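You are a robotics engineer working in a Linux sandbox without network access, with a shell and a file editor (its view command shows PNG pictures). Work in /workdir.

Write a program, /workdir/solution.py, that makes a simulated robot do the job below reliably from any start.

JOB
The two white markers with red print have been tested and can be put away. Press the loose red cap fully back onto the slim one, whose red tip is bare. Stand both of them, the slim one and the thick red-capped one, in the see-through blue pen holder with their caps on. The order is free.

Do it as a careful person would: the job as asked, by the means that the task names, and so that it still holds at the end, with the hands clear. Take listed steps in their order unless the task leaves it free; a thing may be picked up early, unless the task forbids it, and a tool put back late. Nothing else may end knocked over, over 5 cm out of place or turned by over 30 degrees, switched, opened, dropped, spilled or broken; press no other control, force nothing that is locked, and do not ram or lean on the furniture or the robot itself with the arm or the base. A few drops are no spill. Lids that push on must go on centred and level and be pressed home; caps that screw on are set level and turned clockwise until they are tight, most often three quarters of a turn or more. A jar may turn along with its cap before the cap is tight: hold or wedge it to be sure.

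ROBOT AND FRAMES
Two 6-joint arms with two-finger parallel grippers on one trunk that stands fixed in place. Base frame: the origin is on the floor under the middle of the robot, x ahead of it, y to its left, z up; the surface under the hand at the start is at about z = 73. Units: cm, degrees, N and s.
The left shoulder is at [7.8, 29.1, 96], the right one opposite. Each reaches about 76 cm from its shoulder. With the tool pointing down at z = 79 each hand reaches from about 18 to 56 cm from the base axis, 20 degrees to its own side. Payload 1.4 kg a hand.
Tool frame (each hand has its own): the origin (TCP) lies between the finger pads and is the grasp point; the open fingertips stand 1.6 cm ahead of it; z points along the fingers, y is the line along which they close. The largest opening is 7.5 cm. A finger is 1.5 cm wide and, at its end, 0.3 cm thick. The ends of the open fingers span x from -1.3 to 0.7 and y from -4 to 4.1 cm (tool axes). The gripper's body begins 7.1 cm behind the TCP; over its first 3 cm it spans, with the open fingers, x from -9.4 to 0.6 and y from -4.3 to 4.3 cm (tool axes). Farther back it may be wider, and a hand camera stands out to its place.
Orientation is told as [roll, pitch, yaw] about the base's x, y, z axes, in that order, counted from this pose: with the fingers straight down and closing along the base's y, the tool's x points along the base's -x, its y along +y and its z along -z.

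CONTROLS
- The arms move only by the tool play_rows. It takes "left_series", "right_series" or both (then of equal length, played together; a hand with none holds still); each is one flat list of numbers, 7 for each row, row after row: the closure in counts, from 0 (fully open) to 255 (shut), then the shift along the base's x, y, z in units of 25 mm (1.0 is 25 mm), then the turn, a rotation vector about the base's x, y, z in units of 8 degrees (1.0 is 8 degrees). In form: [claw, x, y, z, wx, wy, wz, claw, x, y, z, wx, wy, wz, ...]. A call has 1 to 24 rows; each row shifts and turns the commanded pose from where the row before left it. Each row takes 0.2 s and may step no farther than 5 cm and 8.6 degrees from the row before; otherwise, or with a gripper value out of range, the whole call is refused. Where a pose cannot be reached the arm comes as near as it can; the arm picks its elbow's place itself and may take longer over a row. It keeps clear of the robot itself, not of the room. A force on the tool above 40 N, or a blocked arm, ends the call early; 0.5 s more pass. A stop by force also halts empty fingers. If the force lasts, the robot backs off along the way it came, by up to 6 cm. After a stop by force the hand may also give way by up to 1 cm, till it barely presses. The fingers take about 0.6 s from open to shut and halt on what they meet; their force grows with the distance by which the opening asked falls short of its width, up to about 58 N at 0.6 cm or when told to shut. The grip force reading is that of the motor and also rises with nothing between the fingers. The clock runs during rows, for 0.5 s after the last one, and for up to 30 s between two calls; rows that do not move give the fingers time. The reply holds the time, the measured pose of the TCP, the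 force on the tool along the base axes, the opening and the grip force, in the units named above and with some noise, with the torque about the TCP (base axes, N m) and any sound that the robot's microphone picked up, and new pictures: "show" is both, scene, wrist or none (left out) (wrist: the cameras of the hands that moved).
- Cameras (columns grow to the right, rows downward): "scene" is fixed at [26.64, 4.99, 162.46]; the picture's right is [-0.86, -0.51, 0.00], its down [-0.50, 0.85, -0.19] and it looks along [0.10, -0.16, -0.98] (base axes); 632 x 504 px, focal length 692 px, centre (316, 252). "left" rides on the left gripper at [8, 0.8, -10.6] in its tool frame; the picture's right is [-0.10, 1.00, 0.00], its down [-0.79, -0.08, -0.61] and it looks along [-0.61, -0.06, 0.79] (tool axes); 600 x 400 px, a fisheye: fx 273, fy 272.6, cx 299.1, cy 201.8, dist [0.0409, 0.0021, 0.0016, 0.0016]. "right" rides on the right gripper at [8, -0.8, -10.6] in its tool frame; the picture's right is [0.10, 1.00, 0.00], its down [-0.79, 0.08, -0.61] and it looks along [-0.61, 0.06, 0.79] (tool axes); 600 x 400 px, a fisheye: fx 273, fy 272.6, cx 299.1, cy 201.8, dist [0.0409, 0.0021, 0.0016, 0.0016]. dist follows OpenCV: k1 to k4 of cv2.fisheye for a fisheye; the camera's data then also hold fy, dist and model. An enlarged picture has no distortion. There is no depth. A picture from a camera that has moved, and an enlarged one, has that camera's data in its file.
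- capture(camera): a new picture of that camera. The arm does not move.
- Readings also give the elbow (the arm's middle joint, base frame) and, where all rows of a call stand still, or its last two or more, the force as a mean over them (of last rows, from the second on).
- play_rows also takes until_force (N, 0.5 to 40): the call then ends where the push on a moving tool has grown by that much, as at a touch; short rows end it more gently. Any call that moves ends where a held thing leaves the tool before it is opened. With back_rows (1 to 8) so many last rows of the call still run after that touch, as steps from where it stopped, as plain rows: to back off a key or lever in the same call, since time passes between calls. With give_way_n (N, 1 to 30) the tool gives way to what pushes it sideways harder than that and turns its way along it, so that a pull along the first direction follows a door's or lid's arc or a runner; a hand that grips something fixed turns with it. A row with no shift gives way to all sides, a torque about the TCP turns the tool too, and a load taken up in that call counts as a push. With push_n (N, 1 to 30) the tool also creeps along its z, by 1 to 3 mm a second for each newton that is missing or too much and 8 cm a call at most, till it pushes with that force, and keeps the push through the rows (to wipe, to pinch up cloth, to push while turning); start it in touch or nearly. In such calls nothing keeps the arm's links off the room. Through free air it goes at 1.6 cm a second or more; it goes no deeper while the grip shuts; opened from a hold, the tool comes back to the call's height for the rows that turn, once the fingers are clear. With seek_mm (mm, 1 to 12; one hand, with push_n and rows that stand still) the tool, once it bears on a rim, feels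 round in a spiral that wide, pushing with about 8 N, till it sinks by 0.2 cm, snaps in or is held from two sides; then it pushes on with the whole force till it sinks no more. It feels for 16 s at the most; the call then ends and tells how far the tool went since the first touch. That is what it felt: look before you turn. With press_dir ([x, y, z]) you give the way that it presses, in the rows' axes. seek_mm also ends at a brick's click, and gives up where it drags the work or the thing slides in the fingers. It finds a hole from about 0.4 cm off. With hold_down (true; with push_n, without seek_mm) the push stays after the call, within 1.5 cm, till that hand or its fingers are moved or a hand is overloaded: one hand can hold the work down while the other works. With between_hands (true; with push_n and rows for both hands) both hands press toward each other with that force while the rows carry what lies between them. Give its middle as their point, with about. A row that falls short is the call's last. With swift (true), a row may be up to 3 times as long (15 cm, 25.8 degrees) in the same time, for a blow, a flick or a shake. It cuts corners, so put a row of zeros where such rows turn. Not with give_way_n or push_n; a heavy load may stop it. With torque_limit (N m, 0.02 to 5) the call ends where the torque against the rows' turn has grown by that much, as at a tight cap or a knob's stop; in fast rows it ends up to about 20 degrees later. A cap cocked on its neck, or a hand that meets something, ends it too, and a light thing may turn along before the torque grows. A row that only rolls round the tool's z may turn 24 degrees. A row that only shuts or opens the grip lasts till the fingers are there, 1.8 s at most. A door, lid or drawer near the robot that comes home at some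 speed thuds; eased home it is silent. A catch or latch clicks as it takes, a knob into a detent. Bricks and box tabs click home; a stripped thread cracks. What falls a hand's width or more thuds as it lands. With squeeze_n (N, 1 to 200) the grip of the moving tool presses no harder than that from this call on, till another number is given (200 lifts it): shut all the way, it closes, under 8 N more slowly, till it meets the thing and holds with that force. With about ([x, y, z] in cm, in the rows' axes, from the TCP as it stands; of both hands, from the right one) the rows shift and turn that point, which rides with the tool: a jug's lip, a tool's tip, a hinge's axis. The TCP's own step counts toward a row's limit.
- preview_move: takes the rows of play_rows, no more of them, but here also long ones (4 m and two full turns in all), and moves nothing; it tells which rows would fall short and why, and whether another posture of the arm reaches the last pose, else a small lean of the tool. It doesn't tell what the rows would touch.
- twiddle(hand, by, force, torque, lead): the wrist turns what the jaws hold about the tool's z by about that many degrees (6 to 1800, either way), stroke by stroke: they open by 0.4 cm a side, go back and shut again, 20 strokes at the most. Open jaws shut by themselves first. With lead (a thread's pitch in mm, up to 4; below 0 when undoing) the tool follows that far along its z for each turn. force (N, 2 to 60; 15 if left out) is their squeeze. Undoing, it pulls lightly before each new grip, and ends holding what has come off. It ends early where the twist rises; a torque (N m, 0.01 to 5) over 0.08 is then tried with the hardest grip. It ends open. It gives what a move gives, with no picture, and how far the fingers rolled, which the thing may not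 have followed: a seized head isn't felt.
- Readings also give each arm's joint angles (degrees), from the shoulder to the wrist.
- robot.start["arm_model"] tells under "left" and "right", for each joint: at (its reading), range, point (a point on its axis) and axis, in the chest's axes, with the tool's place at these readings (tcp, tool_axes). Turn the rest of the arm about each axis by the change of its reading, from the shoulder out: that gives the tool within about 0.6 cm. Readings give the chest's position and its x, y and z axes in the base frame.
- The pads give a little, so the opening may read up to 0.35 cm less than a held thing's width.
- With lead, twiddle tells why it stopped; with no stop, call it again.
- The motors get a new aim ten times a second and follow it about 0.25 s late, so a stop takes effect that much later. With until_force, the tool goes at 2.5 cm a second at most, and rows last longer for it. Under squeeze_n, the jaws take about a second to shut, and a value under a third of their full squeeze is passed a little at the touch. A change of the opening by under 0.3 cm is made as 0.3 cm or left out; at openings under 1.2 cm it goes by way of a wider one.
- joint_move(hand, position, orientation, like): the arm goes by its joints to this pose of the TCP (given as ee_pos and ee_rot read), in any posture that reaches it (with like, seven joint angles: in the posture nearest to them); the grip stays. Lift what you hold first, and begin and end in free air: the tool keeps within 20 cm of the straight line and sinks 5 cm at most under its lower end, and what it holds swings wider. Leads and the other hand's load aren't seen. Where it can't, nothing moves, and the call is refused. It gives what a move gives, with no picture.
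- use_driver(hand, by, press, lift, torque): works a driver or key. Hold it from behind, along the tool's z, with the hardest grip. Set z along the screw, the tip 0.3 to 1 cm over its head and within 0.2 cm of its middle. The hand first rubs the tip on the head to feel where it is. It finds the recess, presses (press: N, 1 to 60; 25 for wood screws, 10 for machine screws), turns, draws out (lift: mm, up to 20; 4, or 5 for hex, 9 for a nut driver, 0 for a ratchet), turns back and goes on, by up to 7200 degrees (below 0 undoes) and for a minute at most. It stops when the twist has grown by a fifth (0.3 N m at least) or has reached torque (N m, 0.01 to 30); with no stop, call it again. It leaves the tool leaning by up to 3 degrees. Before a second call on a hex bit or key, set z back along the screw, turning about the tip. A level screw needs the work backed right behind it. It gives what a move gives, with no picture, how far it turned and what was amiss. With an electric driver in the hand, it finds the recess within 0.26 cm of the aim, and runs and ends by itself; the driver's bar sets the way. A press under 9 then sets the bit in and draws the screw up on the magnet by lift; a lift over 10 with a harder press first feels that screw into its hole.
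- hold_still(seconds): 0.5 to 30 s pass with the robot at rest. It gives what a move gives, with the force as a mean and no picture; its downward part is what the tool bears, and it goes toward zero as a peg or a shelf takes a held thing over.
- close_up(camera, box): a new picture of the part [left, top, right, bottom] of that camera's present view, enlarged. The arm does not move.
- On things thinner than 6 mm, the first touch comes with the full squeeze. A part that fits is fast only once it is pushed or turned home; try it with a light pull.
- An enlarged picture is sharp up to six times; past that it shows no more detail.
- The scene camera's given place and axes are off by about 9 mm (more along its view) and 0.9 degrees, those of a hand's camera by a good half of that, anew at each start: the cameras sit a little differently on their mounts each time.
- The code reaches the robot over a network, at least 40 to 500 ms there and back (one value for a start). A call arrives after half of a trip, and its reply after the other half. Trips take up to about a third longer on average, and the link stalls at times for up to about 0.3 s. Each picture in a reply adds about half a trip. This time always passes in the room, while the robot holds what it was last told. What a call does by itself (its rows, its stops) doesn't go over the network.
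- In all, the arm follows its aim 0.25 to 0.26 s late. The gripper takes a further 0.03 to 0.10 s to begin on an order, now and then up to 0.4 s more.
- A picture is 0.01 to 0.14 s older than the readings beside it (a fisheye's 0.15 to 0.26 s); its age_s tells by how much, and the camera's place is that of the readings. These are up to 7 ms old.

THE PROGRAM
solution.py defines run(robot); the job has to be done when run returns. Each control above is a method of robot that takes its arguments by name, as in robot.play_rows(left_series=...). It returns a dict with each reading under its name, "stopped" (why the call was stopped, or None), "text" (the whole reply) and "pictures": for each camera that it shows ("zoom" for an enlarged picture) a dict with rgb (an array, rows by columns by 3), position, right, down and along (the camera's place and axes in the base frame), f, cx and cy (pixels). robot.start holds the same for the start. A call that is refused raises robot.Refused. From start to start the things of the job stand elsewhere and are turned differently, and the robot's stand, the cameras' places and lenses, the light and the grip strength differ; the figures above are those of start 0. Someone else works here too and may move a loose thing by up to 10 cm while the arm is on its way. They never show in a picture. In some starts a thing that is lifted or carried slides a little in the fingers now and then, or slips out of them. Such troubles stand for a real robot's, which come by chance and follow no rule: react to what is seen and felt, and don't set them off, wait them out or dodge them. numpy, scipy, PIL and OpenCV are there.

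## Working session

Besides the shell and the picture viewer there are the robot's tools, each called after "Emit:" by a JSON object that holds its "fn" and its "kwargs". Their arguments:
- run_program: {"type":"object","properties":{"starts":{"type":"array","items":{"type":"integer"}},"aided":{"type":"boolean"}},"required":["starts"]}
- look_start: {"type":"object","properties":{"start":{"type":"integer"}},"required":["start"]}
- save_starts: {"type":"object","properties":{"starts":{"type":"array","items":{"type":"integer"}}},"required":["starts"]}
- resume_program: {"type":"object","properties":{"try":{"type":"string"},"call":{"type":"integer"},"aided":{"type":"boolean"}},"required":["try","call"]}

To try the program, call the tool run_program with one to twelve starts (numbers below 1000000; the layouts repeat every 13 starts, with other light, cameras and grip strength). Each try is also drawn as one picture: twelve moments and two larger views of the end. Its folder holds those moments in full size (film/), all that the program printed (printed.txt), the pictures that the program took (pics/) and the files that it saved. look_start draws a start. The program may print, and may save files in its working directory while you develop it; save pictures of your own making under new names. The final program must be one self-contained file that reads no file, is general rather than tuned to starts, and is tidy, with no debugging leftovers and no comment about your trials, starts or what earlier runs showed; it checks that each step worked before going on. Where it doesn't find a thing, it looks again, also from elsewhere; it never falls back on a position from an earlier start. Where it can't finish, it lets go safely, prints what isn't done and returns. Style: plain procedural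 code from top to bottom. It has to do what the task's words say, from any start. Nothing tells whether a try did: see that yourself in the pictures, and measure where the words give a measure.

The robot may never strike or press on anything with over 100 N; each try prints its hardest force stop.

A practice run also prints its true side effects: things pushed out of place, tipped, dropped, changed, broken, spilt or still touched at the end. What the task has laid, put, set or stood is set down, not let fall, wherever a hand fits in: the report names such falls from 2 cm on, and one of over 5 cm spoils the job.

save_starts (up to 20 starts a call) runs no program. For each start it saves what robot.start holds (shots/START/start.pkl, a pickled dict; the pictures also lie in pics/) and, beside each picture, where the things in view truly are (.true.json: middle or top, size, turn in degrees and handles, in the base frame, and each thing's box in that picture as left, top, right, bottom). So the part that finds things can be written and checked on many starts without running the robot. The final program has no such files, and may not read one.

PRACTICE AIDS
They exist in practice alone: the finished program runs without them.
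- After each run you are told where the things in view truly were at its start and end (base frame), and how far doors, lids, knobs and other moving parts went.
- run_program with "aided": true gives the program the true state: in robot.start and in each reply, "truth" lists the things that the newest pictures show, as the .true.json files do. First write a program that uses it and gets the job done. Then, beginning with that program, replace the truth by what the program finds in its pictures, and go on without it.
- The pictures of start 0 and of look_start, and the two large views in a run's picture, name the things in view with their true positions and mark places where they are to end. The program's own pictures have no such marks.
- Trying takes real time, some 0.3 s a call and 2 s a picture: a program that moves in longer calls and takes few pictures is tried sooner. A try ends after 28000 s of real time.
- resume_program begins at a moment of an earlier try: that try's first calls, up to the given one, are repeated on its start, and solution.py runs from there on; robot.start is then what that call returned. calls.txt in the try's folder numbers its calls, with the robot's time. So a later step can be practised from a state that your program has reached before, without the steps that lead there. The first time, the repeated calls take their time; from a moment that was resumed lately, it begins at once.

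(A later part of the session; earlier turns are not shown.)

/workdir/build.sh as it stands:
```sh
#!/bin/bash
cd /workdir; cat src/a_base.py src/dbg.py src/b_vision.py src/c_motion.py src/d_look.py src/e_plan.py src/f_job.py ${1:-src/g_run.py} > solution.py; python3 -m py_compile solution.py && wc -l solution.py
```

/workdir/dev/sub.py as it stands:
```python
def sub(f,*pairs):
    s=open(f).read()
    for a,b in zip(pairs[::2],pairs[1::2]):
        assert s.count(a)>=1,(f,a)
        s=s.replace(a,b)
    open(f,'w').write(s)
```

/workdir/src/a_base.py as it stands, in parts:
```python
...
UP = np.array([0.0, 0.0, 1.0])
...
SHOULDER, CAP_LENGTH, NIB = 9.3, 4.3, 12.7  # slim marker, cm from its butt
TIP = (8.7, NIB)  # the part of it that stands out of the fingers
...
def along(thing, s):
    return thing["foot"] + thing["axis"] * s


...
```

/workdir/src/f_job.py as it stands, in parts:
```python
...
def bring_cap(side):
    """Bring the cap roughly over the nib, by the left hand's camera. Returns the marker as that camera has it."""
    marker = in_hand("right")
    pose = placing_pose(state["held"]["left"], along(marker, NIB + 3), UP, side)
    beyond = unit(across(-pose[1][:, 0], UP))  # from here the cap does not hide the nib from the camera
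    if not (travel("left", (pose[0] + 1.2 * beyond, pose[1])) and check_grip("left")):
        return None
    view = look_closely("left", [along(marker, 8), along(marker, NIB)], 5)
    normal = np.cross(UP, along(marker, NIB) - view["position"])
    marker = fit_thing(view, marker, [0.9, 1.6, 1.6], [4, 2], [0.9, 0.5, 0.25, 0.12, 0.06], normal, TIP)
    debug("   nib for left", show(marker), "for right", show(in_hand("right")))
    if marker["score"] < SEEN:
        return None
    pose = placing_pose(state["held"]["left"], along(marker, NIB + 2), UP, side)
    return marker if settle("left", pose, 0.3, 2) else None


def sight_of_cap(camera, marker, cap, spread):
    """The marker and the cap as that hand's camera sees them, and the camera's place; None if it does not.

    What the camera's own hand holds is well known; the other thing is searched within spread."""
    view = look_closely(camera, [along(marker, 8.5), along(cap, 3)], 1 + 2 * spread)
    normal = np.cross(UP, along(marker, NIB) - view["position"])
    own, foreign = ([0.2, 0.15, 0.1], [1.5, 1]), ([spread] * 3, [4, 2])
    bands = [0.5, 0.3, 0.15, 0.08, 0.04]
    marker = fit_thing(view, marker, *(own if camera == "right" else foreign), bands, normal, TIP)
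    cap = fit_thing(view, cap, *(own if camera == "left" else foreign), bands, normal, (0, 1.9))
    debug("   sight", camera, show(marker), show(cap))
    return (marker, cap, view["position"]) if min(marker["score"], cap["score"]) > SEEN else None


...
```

View /workdir/dev/a.png

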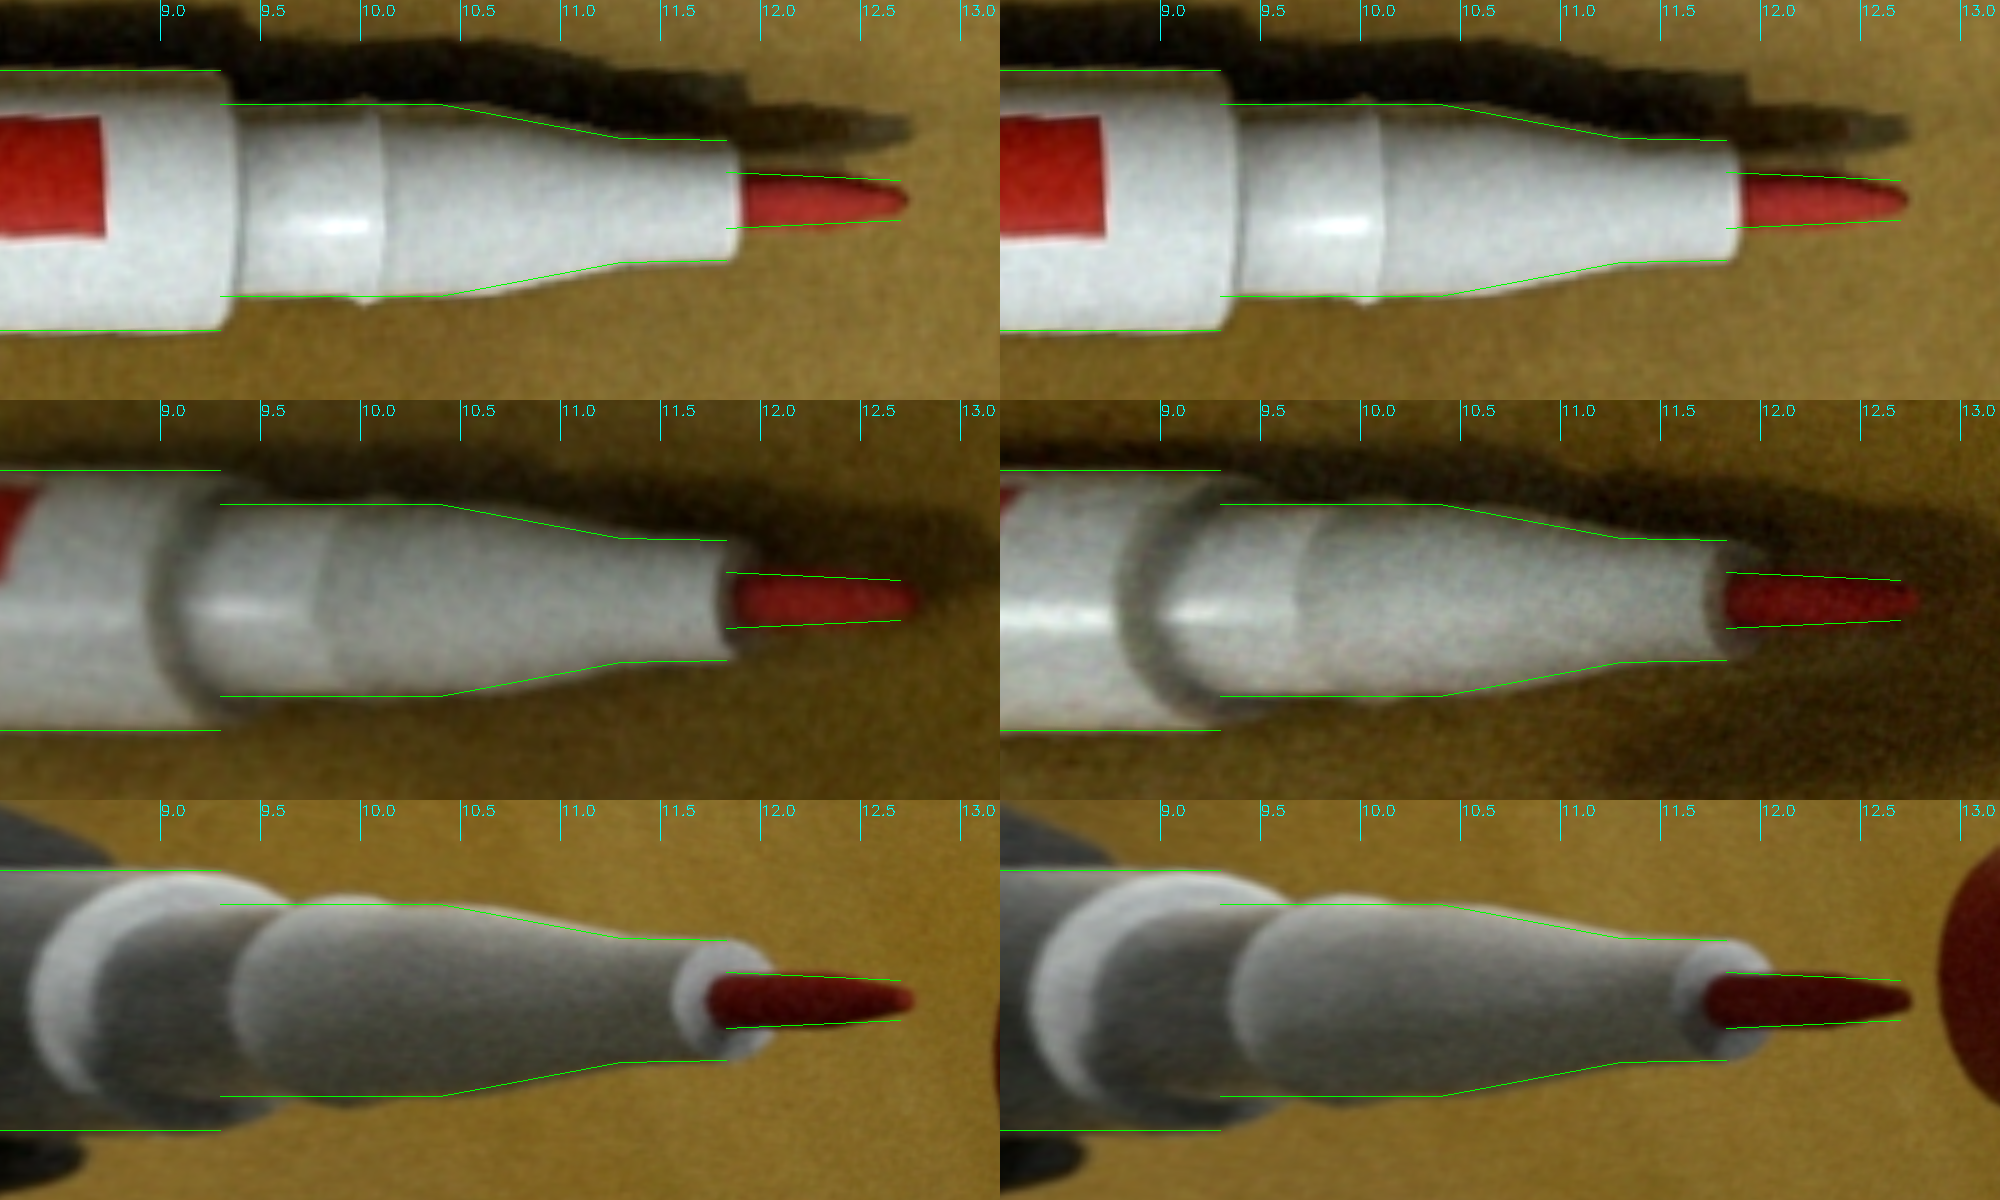

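```bash
cd /workdir && python3 - <<'EOF'
import sys; sys.path.insert(0,'dev')
from sub import sub
sub('src/f_job.py','[0.9, 0.5, 0.25, 0.12, 0.06], normal, TIP','[0.25, 0.15, 0.08, 0.05], normal, TIP','bands = [0.5, 0.3, 0.15, 0.08, 0.04]','bands = [0.25, 0.15, 0.08, 0.04]','along(marker, NIB + 2), UP','along(marker, NIB + 2.2), UP')
EOF
./build.sh
```

```text
1533 solution.py
```

Emit:
{"fn": "run_program", "kwargs": {"starts": [100,101,104], "aided": true}}

```text
start 100: the program ran to its end; ended at 358 s after 311 calls; force stops 0; side effects: none; picture: runs/011_start100/film.png
truly, at the start (base frame, cm): red ink permanent marker middle [44.8, 5.4, 73.8], turned 179.0 degrees; pen holder top [56.0, -3.9, 73.4], turned 9.0 degrees; red ink slim permanent marker middle [45.0, -11.6, 73.6], turned 180.0 degrees; slim permanent marker cap middle [34.9, -3.0, 75.1], turned 180.0 degrees; refillable permanent marker cap middle [46.8, 16.4, 73.8], turned 117.0 degrees; permanent marker cap middle [44.7, 0.3, 73.8], turned 179.0 degrees; black ink refillable permanent marker middle [51.4, 18.7, 73.8], turned 117.0 degrees; rubber stamp middle [49.0, 32.0, 76.9], turned -160.0 degrees; fineliner middle [54.8, -9.9, 73.5], turned -142.0 degrees; pen holder middle [56.0, -3.9, 78.4], turned 9.0 degrees; fineliner cap middle [58.1, -14.0, 73.6], turned -141.0 degrees; curled top note middle [63.7, -22.2, 75.9], its own corners [[68.0, -21.7, 79.0], [59.7, -23.8, 79.0], [59.8, -24.6, 73.6], [68.2, -22.5, 73.6]], 36% lying open; click pen middle [63.0, -21.2, 74.0], turned 104.0 degrees; sticky note pad middle [63.2, -20.2, 73.3], turned -166.0 degrees; slim permanent marker cap middle [65.9, 4.3, 73.7], turned 28.0 degrees; slim whiteboard marker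 cap middle [69.3, 8.5, 73.7], turned 20.0 degrees
truly, at the end (base frame, cm): red ink permanent marker middle [29.7, 18.4, 73.8], turned 174.0 degrees; pen holder top [56.0, -3.9, 73.4], turned 9.0 degrees; red ink slim permanent marker middle [58.7, -3.5, 79.9], turned -25.0 degrees; permanent marker cap middle [29.1, 13.3, 73.8], turned 174.0 degrees; rubber stamp middle [49.0, 32.0, 76.9], turned -160.0 degrees; refillable permanent marker cap middle [46.8, 16.4, 73.8], turned 117.0 degrees; black ink refillable permanent marker middle [51.4, 18.7, 73.8], turned 117.0 degrees; ink pad middle [50.0, 46.0, 73.8], turned 180.0 degrees; fineliner middle [54.8, -9.9, 73.5], turned -142.0 degrees; fineliner cap middle [58.1, -14.0, 73.6], turned -141.0 degrees; slim permanent marker cap middle [58.7, -3.4, 85.0], turned 91.0 degrees; pen holder middle [56.0, -3.9, 78.4], turned 9.0 degrees; curled top note middle [63.7, -22.2, 75.9], its own corners [[68.0, -21.7, 79.0], [59.7, -23.8, 79.0], [59.8, -24.6, 73.6], [68.2, -22.5, 73.6]], 36% lying open; click pen middle [63.0, -21.2, 74.0], turned 104.0 degrees; sticky note pad middle [63.2, -20.2, 73.3], turned -166.0 degrees
truly, parts that move: click pen button slides from 0 (shut) to 8 (open) mm: -0 at the start, -0 to -0 on the way, -0 at the end
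re 0.92
[321|279] SURVEY [55.68 -3.03 83.9 ] [thick mid [29.21 19.14 73.85] axis [-0.11 -0.99  0.  ] score 0.92]
[321|279] TRUTH thick [29.7, 18.4, 73.8] y174 t90; slim [26.6, -23.3, 84.3] y-82 t59; cap [31.0, -23.3, 86.9] y59 t59; holder [56.0, -3.9, 78.4] y9 t0
[321|279] insertion right ((0.22), ([2.46, 0.05, 0.  ]), ([-0.77,  0.64,  0.  ]))
[321|279] lookout ((1.33), (([ 41.22,   9.16, 104.16]), ([[-0.69,  0.58,  0.43],[ 0.45,  0.81, -0.36],[-0.56, -0.06, -0.83]])))
[321|279] travel left [ 41.22   9.16 104.16] rows 8 spare 8.14
[325|280] travel right [57.02 -4.06 99.33] rows 18 spare 0.3
[329|282]    grip right {name: slim, foot: ([11.29, -0.28,  5.41]), axis: ([-0.95,  0.01, -0.32]), score: 0.68} -> {name: slim, foot: ([11.37, -0.19,  5.46]), axis: ([-0.95,  0.01, -0.32]), score: 0.65} gap 1.25
[329|283]    watch {top: ([55.48, -4.14, 82.65]), spin: (50.85), score: 0.72, tilt: ([-0.95,  4.5 ])} slim mid [57.77 -2.98 93.7 ] axis [0.04 0.01 1.  ] score 0.69 own slim mid [58.42 -2.65 94.33] axis [-0.01 -0.01  1.  ] score 0.66
[329|283]    holder for hand [56.47 -3.67 83.28] [56.24 -3.47 83.53] butt [58.51 -2.6  87.53]
[329|283] TRUTH thick [29.7, 18.4, 73.8] y174 t90; slim [57.6, -3.2, 94.5] y-25 t2; holder [56.0, -3.9, 78.4] y9 t0
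[329|283] enter miss [-0.34  0.64  3.98] offset [2.46 0.14 0.  ]
[333|287]    watch {top: ([55.45, -4.1 , 82.73]), spin: (51.04), score: 0.77, tilt: ([-1.49,  4.27])} slim mid [57.65 -3.43 91.08] axis [0.04 0.02 1.  ] score 0.73 own slim mid [58.76 -3.34 91.53] axis [-0.  0.  1.] score 0.66
[333|287]    holder for hand [56.86 -3.86 83.18] [56.59 -3.63 83.47] butt [58.77 -3.35 84.73]
[333|287] TRUTH thick [29.7, 18.4, 73.8] y174 t90; slim [57.8, -3.7, 91.8] y-25 t1; holder [56.0, -3.9, 78.4] y9 t0
[333|287] enter miss [-0.29  0.15  1.26] offset [2.46 0.15 0.  ]
[338|293]    rim -1.67
[347|302]    floor -0.17
[351|306]    in holder left slim mid [58.12 -3.87 78.83] axis [0.05 0.05 1.  ] score 0.96
[351|306] travel left [25. 30. 95.] rows 8 spare 8.14
[353|307] travel right [ 25. -30.  95.] rows 14 spare 0.3
[357|310]    holder {top: ([55.68, -3.05, 83.88]), spin: (48.95), score: 0.95, tilt: ([0.07, 0.2 ])}
[357|311]    find scene rough 0.91 slim mid [29.42 19.29 73.65] axis [-0.11 -0.99  0.  ] score 0.75
[357|311] TRUTH thick [29.7, 18.4, 73.8] y174 t90; slim [58.7, -3.5, 79.9] y-25 t0; holder [56.0, -3.9, 78.4] y9 t0
Not done: the thick marker does not stand in the holder.
Not done: the slim marker does not stand in the holder.

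start 101: the program crashed; ended at 1 s after 5 calls; force stops 0; side effects: none; picture: runs/011_start101/film.png
truly, at the start (base frame, cm): red ink permanent marker middle [44.8, 0.4, 73.8], turned 179.0 degrees; pen holder top [54.2, -9.3, 73.4], turned -69.0 degrees; red ink slim permanent marker middle [49.0, -17.3, 73.6], turned 172.0 degrees; slim permanent marker cap middle [34.9, -8.0, 75.1], turned 180.0 degrees; fineliner cap middle [44.8, -13.4, 73.6], turned -39.0 degrees; permanent marker cap middle [44.7, -4.7, 73.8], turned 179.0 degrees; fineliner middle [48.1, -9.4, 73.5], turned -39.0 degrees; refillable permanent marker cap middle [46.8, 11.4, 73.8], turned 117.0 degrees; pen holder middle [54.2, -9.3, 78.4], turned -69.0 degrees; black ink refillable permanent marker middle [51.4, 13.7, 73.8], turned 117.0 degrees; rubber stamp middle [49.0, 27.0, 76.9], turned -160.0 degrees; curled top note middle [63.7, -27.2, 75.9], its own corners [[68.0, -26.7, 79.0], [59.6, -28.8, 79.0], [59.8, -29.6, 73.6], [68.2, -27.5, 73.6]], 36% lying open; sticky note pad middle [63.2, -25.2, 73.3], turned -166.0 degrees; click pen middle [63.0, -26.2, 74.0], turned 104.0 degrees
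truly, at the end (base frame, cm): red ink permanent marker middle [44.8, 0.4, 73.8], turned 179.0 degrees; pen holder top [54.2, -9.3, 73.4], turned -69.0 degrees; red ink slim permanent marker middle [49.0, -17.3, 73.6], turned 172.0 degrees; slim permanent marker cap middle [34.9, -8.0, 75.1], turned 180.0 degrees; fineliner cap middle [44.8, -13.4, 73.6], turned -39.0 degrees; permanent marker cap middle [44.7, -4.7, 73.8], turned 179.0 degrees; fineliner middle [48.1, -9.4, 73.5], turned -39.0 degrees; refillable permanent marker cap middle [46.8, 11.4, 73.8], turned 117.0 degrees; pen holder middle [54.2, -9.3, 78.4], turned -69.0 degrees; black ink refillable permanent marker middle [51.4, 13.7, 73.8], turned 117.0 degrees; rubber stamp middle [49.0, 27.0, 76.9], turned -160.0 degrees; curled top note middle [63.7, -27.2, 75.9], its own corners [[68.0, -26.7, 79.0], [59.6, -28.8, 79.0], [59.8, -29.6, 73.6], [68.2, -27.5, 73.6]], 36% lying open; sticky note pad middle [63.2, -25.2, 73.3], turned -166.0 degrees; click pen middle [63.0, -26.2, 74.0], turned 104.0 degrees
[0|0] travel left [25. 30. 95.] rows 8 spare 6.7
A call was refused: -0.6799999999999817 is not a number from 0 to 255
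[0|0] FAILED store_marker (thick,)
[0|0] travel left [25. 30. 95.] rows 8 spare 6.7
A call was refused: -0.6799999999999817 is not a number from 0 to 255
[0|0] FAILED store_marker (thick,)
[0|0] travel left [25. 30. 95.] rows 8 spare 6.7
A call was refused: -0.6799999999999817 is not a number from 0 to 255
[0|0] FAILED store_marker (thick,)
[0|0] travel left [25. 30. 95.] rows 8 spare 6.7
A call was refused: -0.6799999999999817 is not a number from 0 to 255
[0|0] FAILED store_marker (thick,)
[0|0] travel left [25. 30. 95.] rows 8 spare 6.7
Traceback (most recent call last):
  File "solution.py", line 1519, in run
    empty_hands()
    ~~~~~~~~~~~^^
  File "solution.py", line 1511, in empty_hands
    park(hand)
    ~~~~^^^^^^
  File "solution.py", line 784, in park
    if np.linalg.norm(state["aim"][hand][0] - parking_pose(hand)[0]) > 1 and not travel(hand, parking_pose(hand)):
                                                                                 ~~~~~~^^^^^^^^^^^^^^^^^^^^^^^^^^
  File "solution.py", line 778, in travel
    return best_room > -1.5 and play(hand, best)
                                ~~~~^^^^^^^^^^^^
  File "solution.py", line 665, in play
    reply = state["reply"] = state["robot"].play_rows(**{hand + "_series": series}, **options)
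                             ~~~~~~~~~~~~~~~~~~~~~~~~^^^^^^^^^^^^^^^^^^^^^^^^^^^^^^^^^^^^^^^^^
Refused: -0.6799999999999817 is not a number from 0 to 255

start 104: the program crashed; ended at 2 s after 5 calls; force stops 0; side effects: none; picture: runs/011_start104/film.png
truly, at the start (base frame, cm): red ink permanent marker middle [44.8, 0.4, 73.8], turned 179.0 degrees; pen holder top [55.2, -6.3, 73.4], turned -153.0 degrees; red ink slim permanent marker middle [45.0, -16.6, 73.6], turned 180.0 degrees; slim permanent marker cap middle [34.9, -8.0, 75.1], turned 180.0 degrees; refillable permanent marker cap middle [46.8, 11.4, 73.8], turned 117.0 degrees; permanent marker cap middle [44.7, -4.7, 73.8], turned 179.0 degrees; fineliner cap middle [50.1, 2.7, 73.6], turned 56.0 degrees; black ink refillable permanent marker middle [51.4, 13.7, 73.8], turned 117.0 degrees; pen holder middle [55.2, -6.3, 78.4], turned -153.0 degrees; fineliner middle [54.5, -0.2, 73.5], turned 56.0 degrees; rubber stamp middle [49.0, 27.0, 76.9], turned -160.0 degrees; curled top note middle [63.7, -27.2, 75.9], its own corners [[68.0, -26.7, 79.0], [59.6, -28.8, 79.0], [59.8, -29.6, 73.6], [68.2, -27.5, 73.6]], 36% lying open; sticky note pad middle [63.2, -25.2, 73.3], turned -166.0 degrees; click pen middle [63.0, -26.2, 74.0], turned 104.0 degrees; slim permanent marker cap middle [65.9, -0.7, 73.7], turned 28.0 degrees; slim whiteboard marker cap middle [69.3, 3.5, 73.7], turned 20.0 degrees
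truly, at the end (base frame, cm): red ink permanent marker middle [44.8, 0.4, 73.8], turned 179.0 degrees; pen holder top [55.2, -6.3, 73.4], turned -153.0 degrees; red ink slim permanent marker middle [45.0, -16.6, 73.6], turned 180.0 degrees; slim permanent marker cap middle [34.9, -8.0, 75.1], turned 180.0 degrees; refillable permanent marker cap middle [46.8, 11.4, 73.8], turned 117.0 degrees; permanent marker cap middle [44.7, -4.7, 73.8], turned 179.0 degrees; fineliner cap middle [50.1, 2.7, 73.6], turned 56.0 degrees; black ink refillable permanent marker middle [51.4, 13.7, 73.8], turned 117.0 degrees; pen holder middle [55.2, -6.3, 78.4], turned -153.0 degrees; fineliner middle [54.5, -0.2, 73.5], turned 56.0 degrees; rubber stamp middle [49.0, 27.0, 76.9], turned -160.0 degrees; curled top note middle [63.7, -27.2, 75.9], its own corners [[68.0, -26.7, 79.0], [59.6, -28.8, 79.0], [59.8, -29.6, 73.6], [68.2, -27.5, 73.6]], 36% lying open; sticky note pad middle [63.2, -25.2, 73.3], turned -166.0 degrees; click pen middle [63.0, -26.2, 74.0], turned 104.0 degrees; slim permanent marker cap middle [65.9, -0.7, 73.7], turned 28.0 degrees; slim whiteboard marker cap middle [69.3, 3.5, 73.7], turned 20.0 degrees
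[0|0] travel left [25. 30. 95.] rows 9 spare 8.14
A call was refused: -0.3400000000000192 is not a number from 0 to 255
[0|0] FAILED store_marker (thick,)
[0|0] travel left [25. 30. 95.] rows 9 spare 8.14
A call was refused: -0.3400000000000192 is not a number from 0 to 255
[0|0] FAILED store_marker (thick,)
[0|0] travel left [25. 30. 95.] rows 9 spare 8.14
A call was refused: -0.3400000000000192 is not a number from 0 to 255
[0|0] FAILED store_marker (thick,)
[0|0] travel left [25. 30. 95.] rows 9 spare 8.14
A call was refused: -0.3400000000000192 is not a number from 0 to 255
[0|0] FAILED store_marker (thick,)
[0|0] travel left [25. 30. 95.] rows 9 spare 8.14
Traceback (most recent call last):
  File "solution.py", line 1519, in run
    empty_hands()
    ~~~~~~~~~~~^^
  File "solution.py", line 1511, in empty_hands
    park(hand)
    ~~~~^^^^^^
  File "solution.py", line 784, in park
    if np.linalg.norm(state["aim"][hand][0] - parking_pose(hand)[0]) > 1 and not travel(hand, parking_pose(hand)):
                                                                                 ~~~~~~^^^^^^^^^^^^^^^^^^^^^^^^^^
  File "solution.py", line 778, in travel
    return best_room > -1.5 and play(hand, best)
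                                ~~~~^^^^^^^^^^^^
  File "solution.py", line 665, in play
    reply = state["reply"] = state["robot"].play_rows(**{hand + "_series": series}, **options)
                             ~~~~~~~~~~~~~~~~~~~~~~~~^^^^^^^^^^^^^^^^^^^^^^^^^^^^^^^^^^^^^^^^^
Refused: -0.3400000000000192 is not a number from 0 to 255
```

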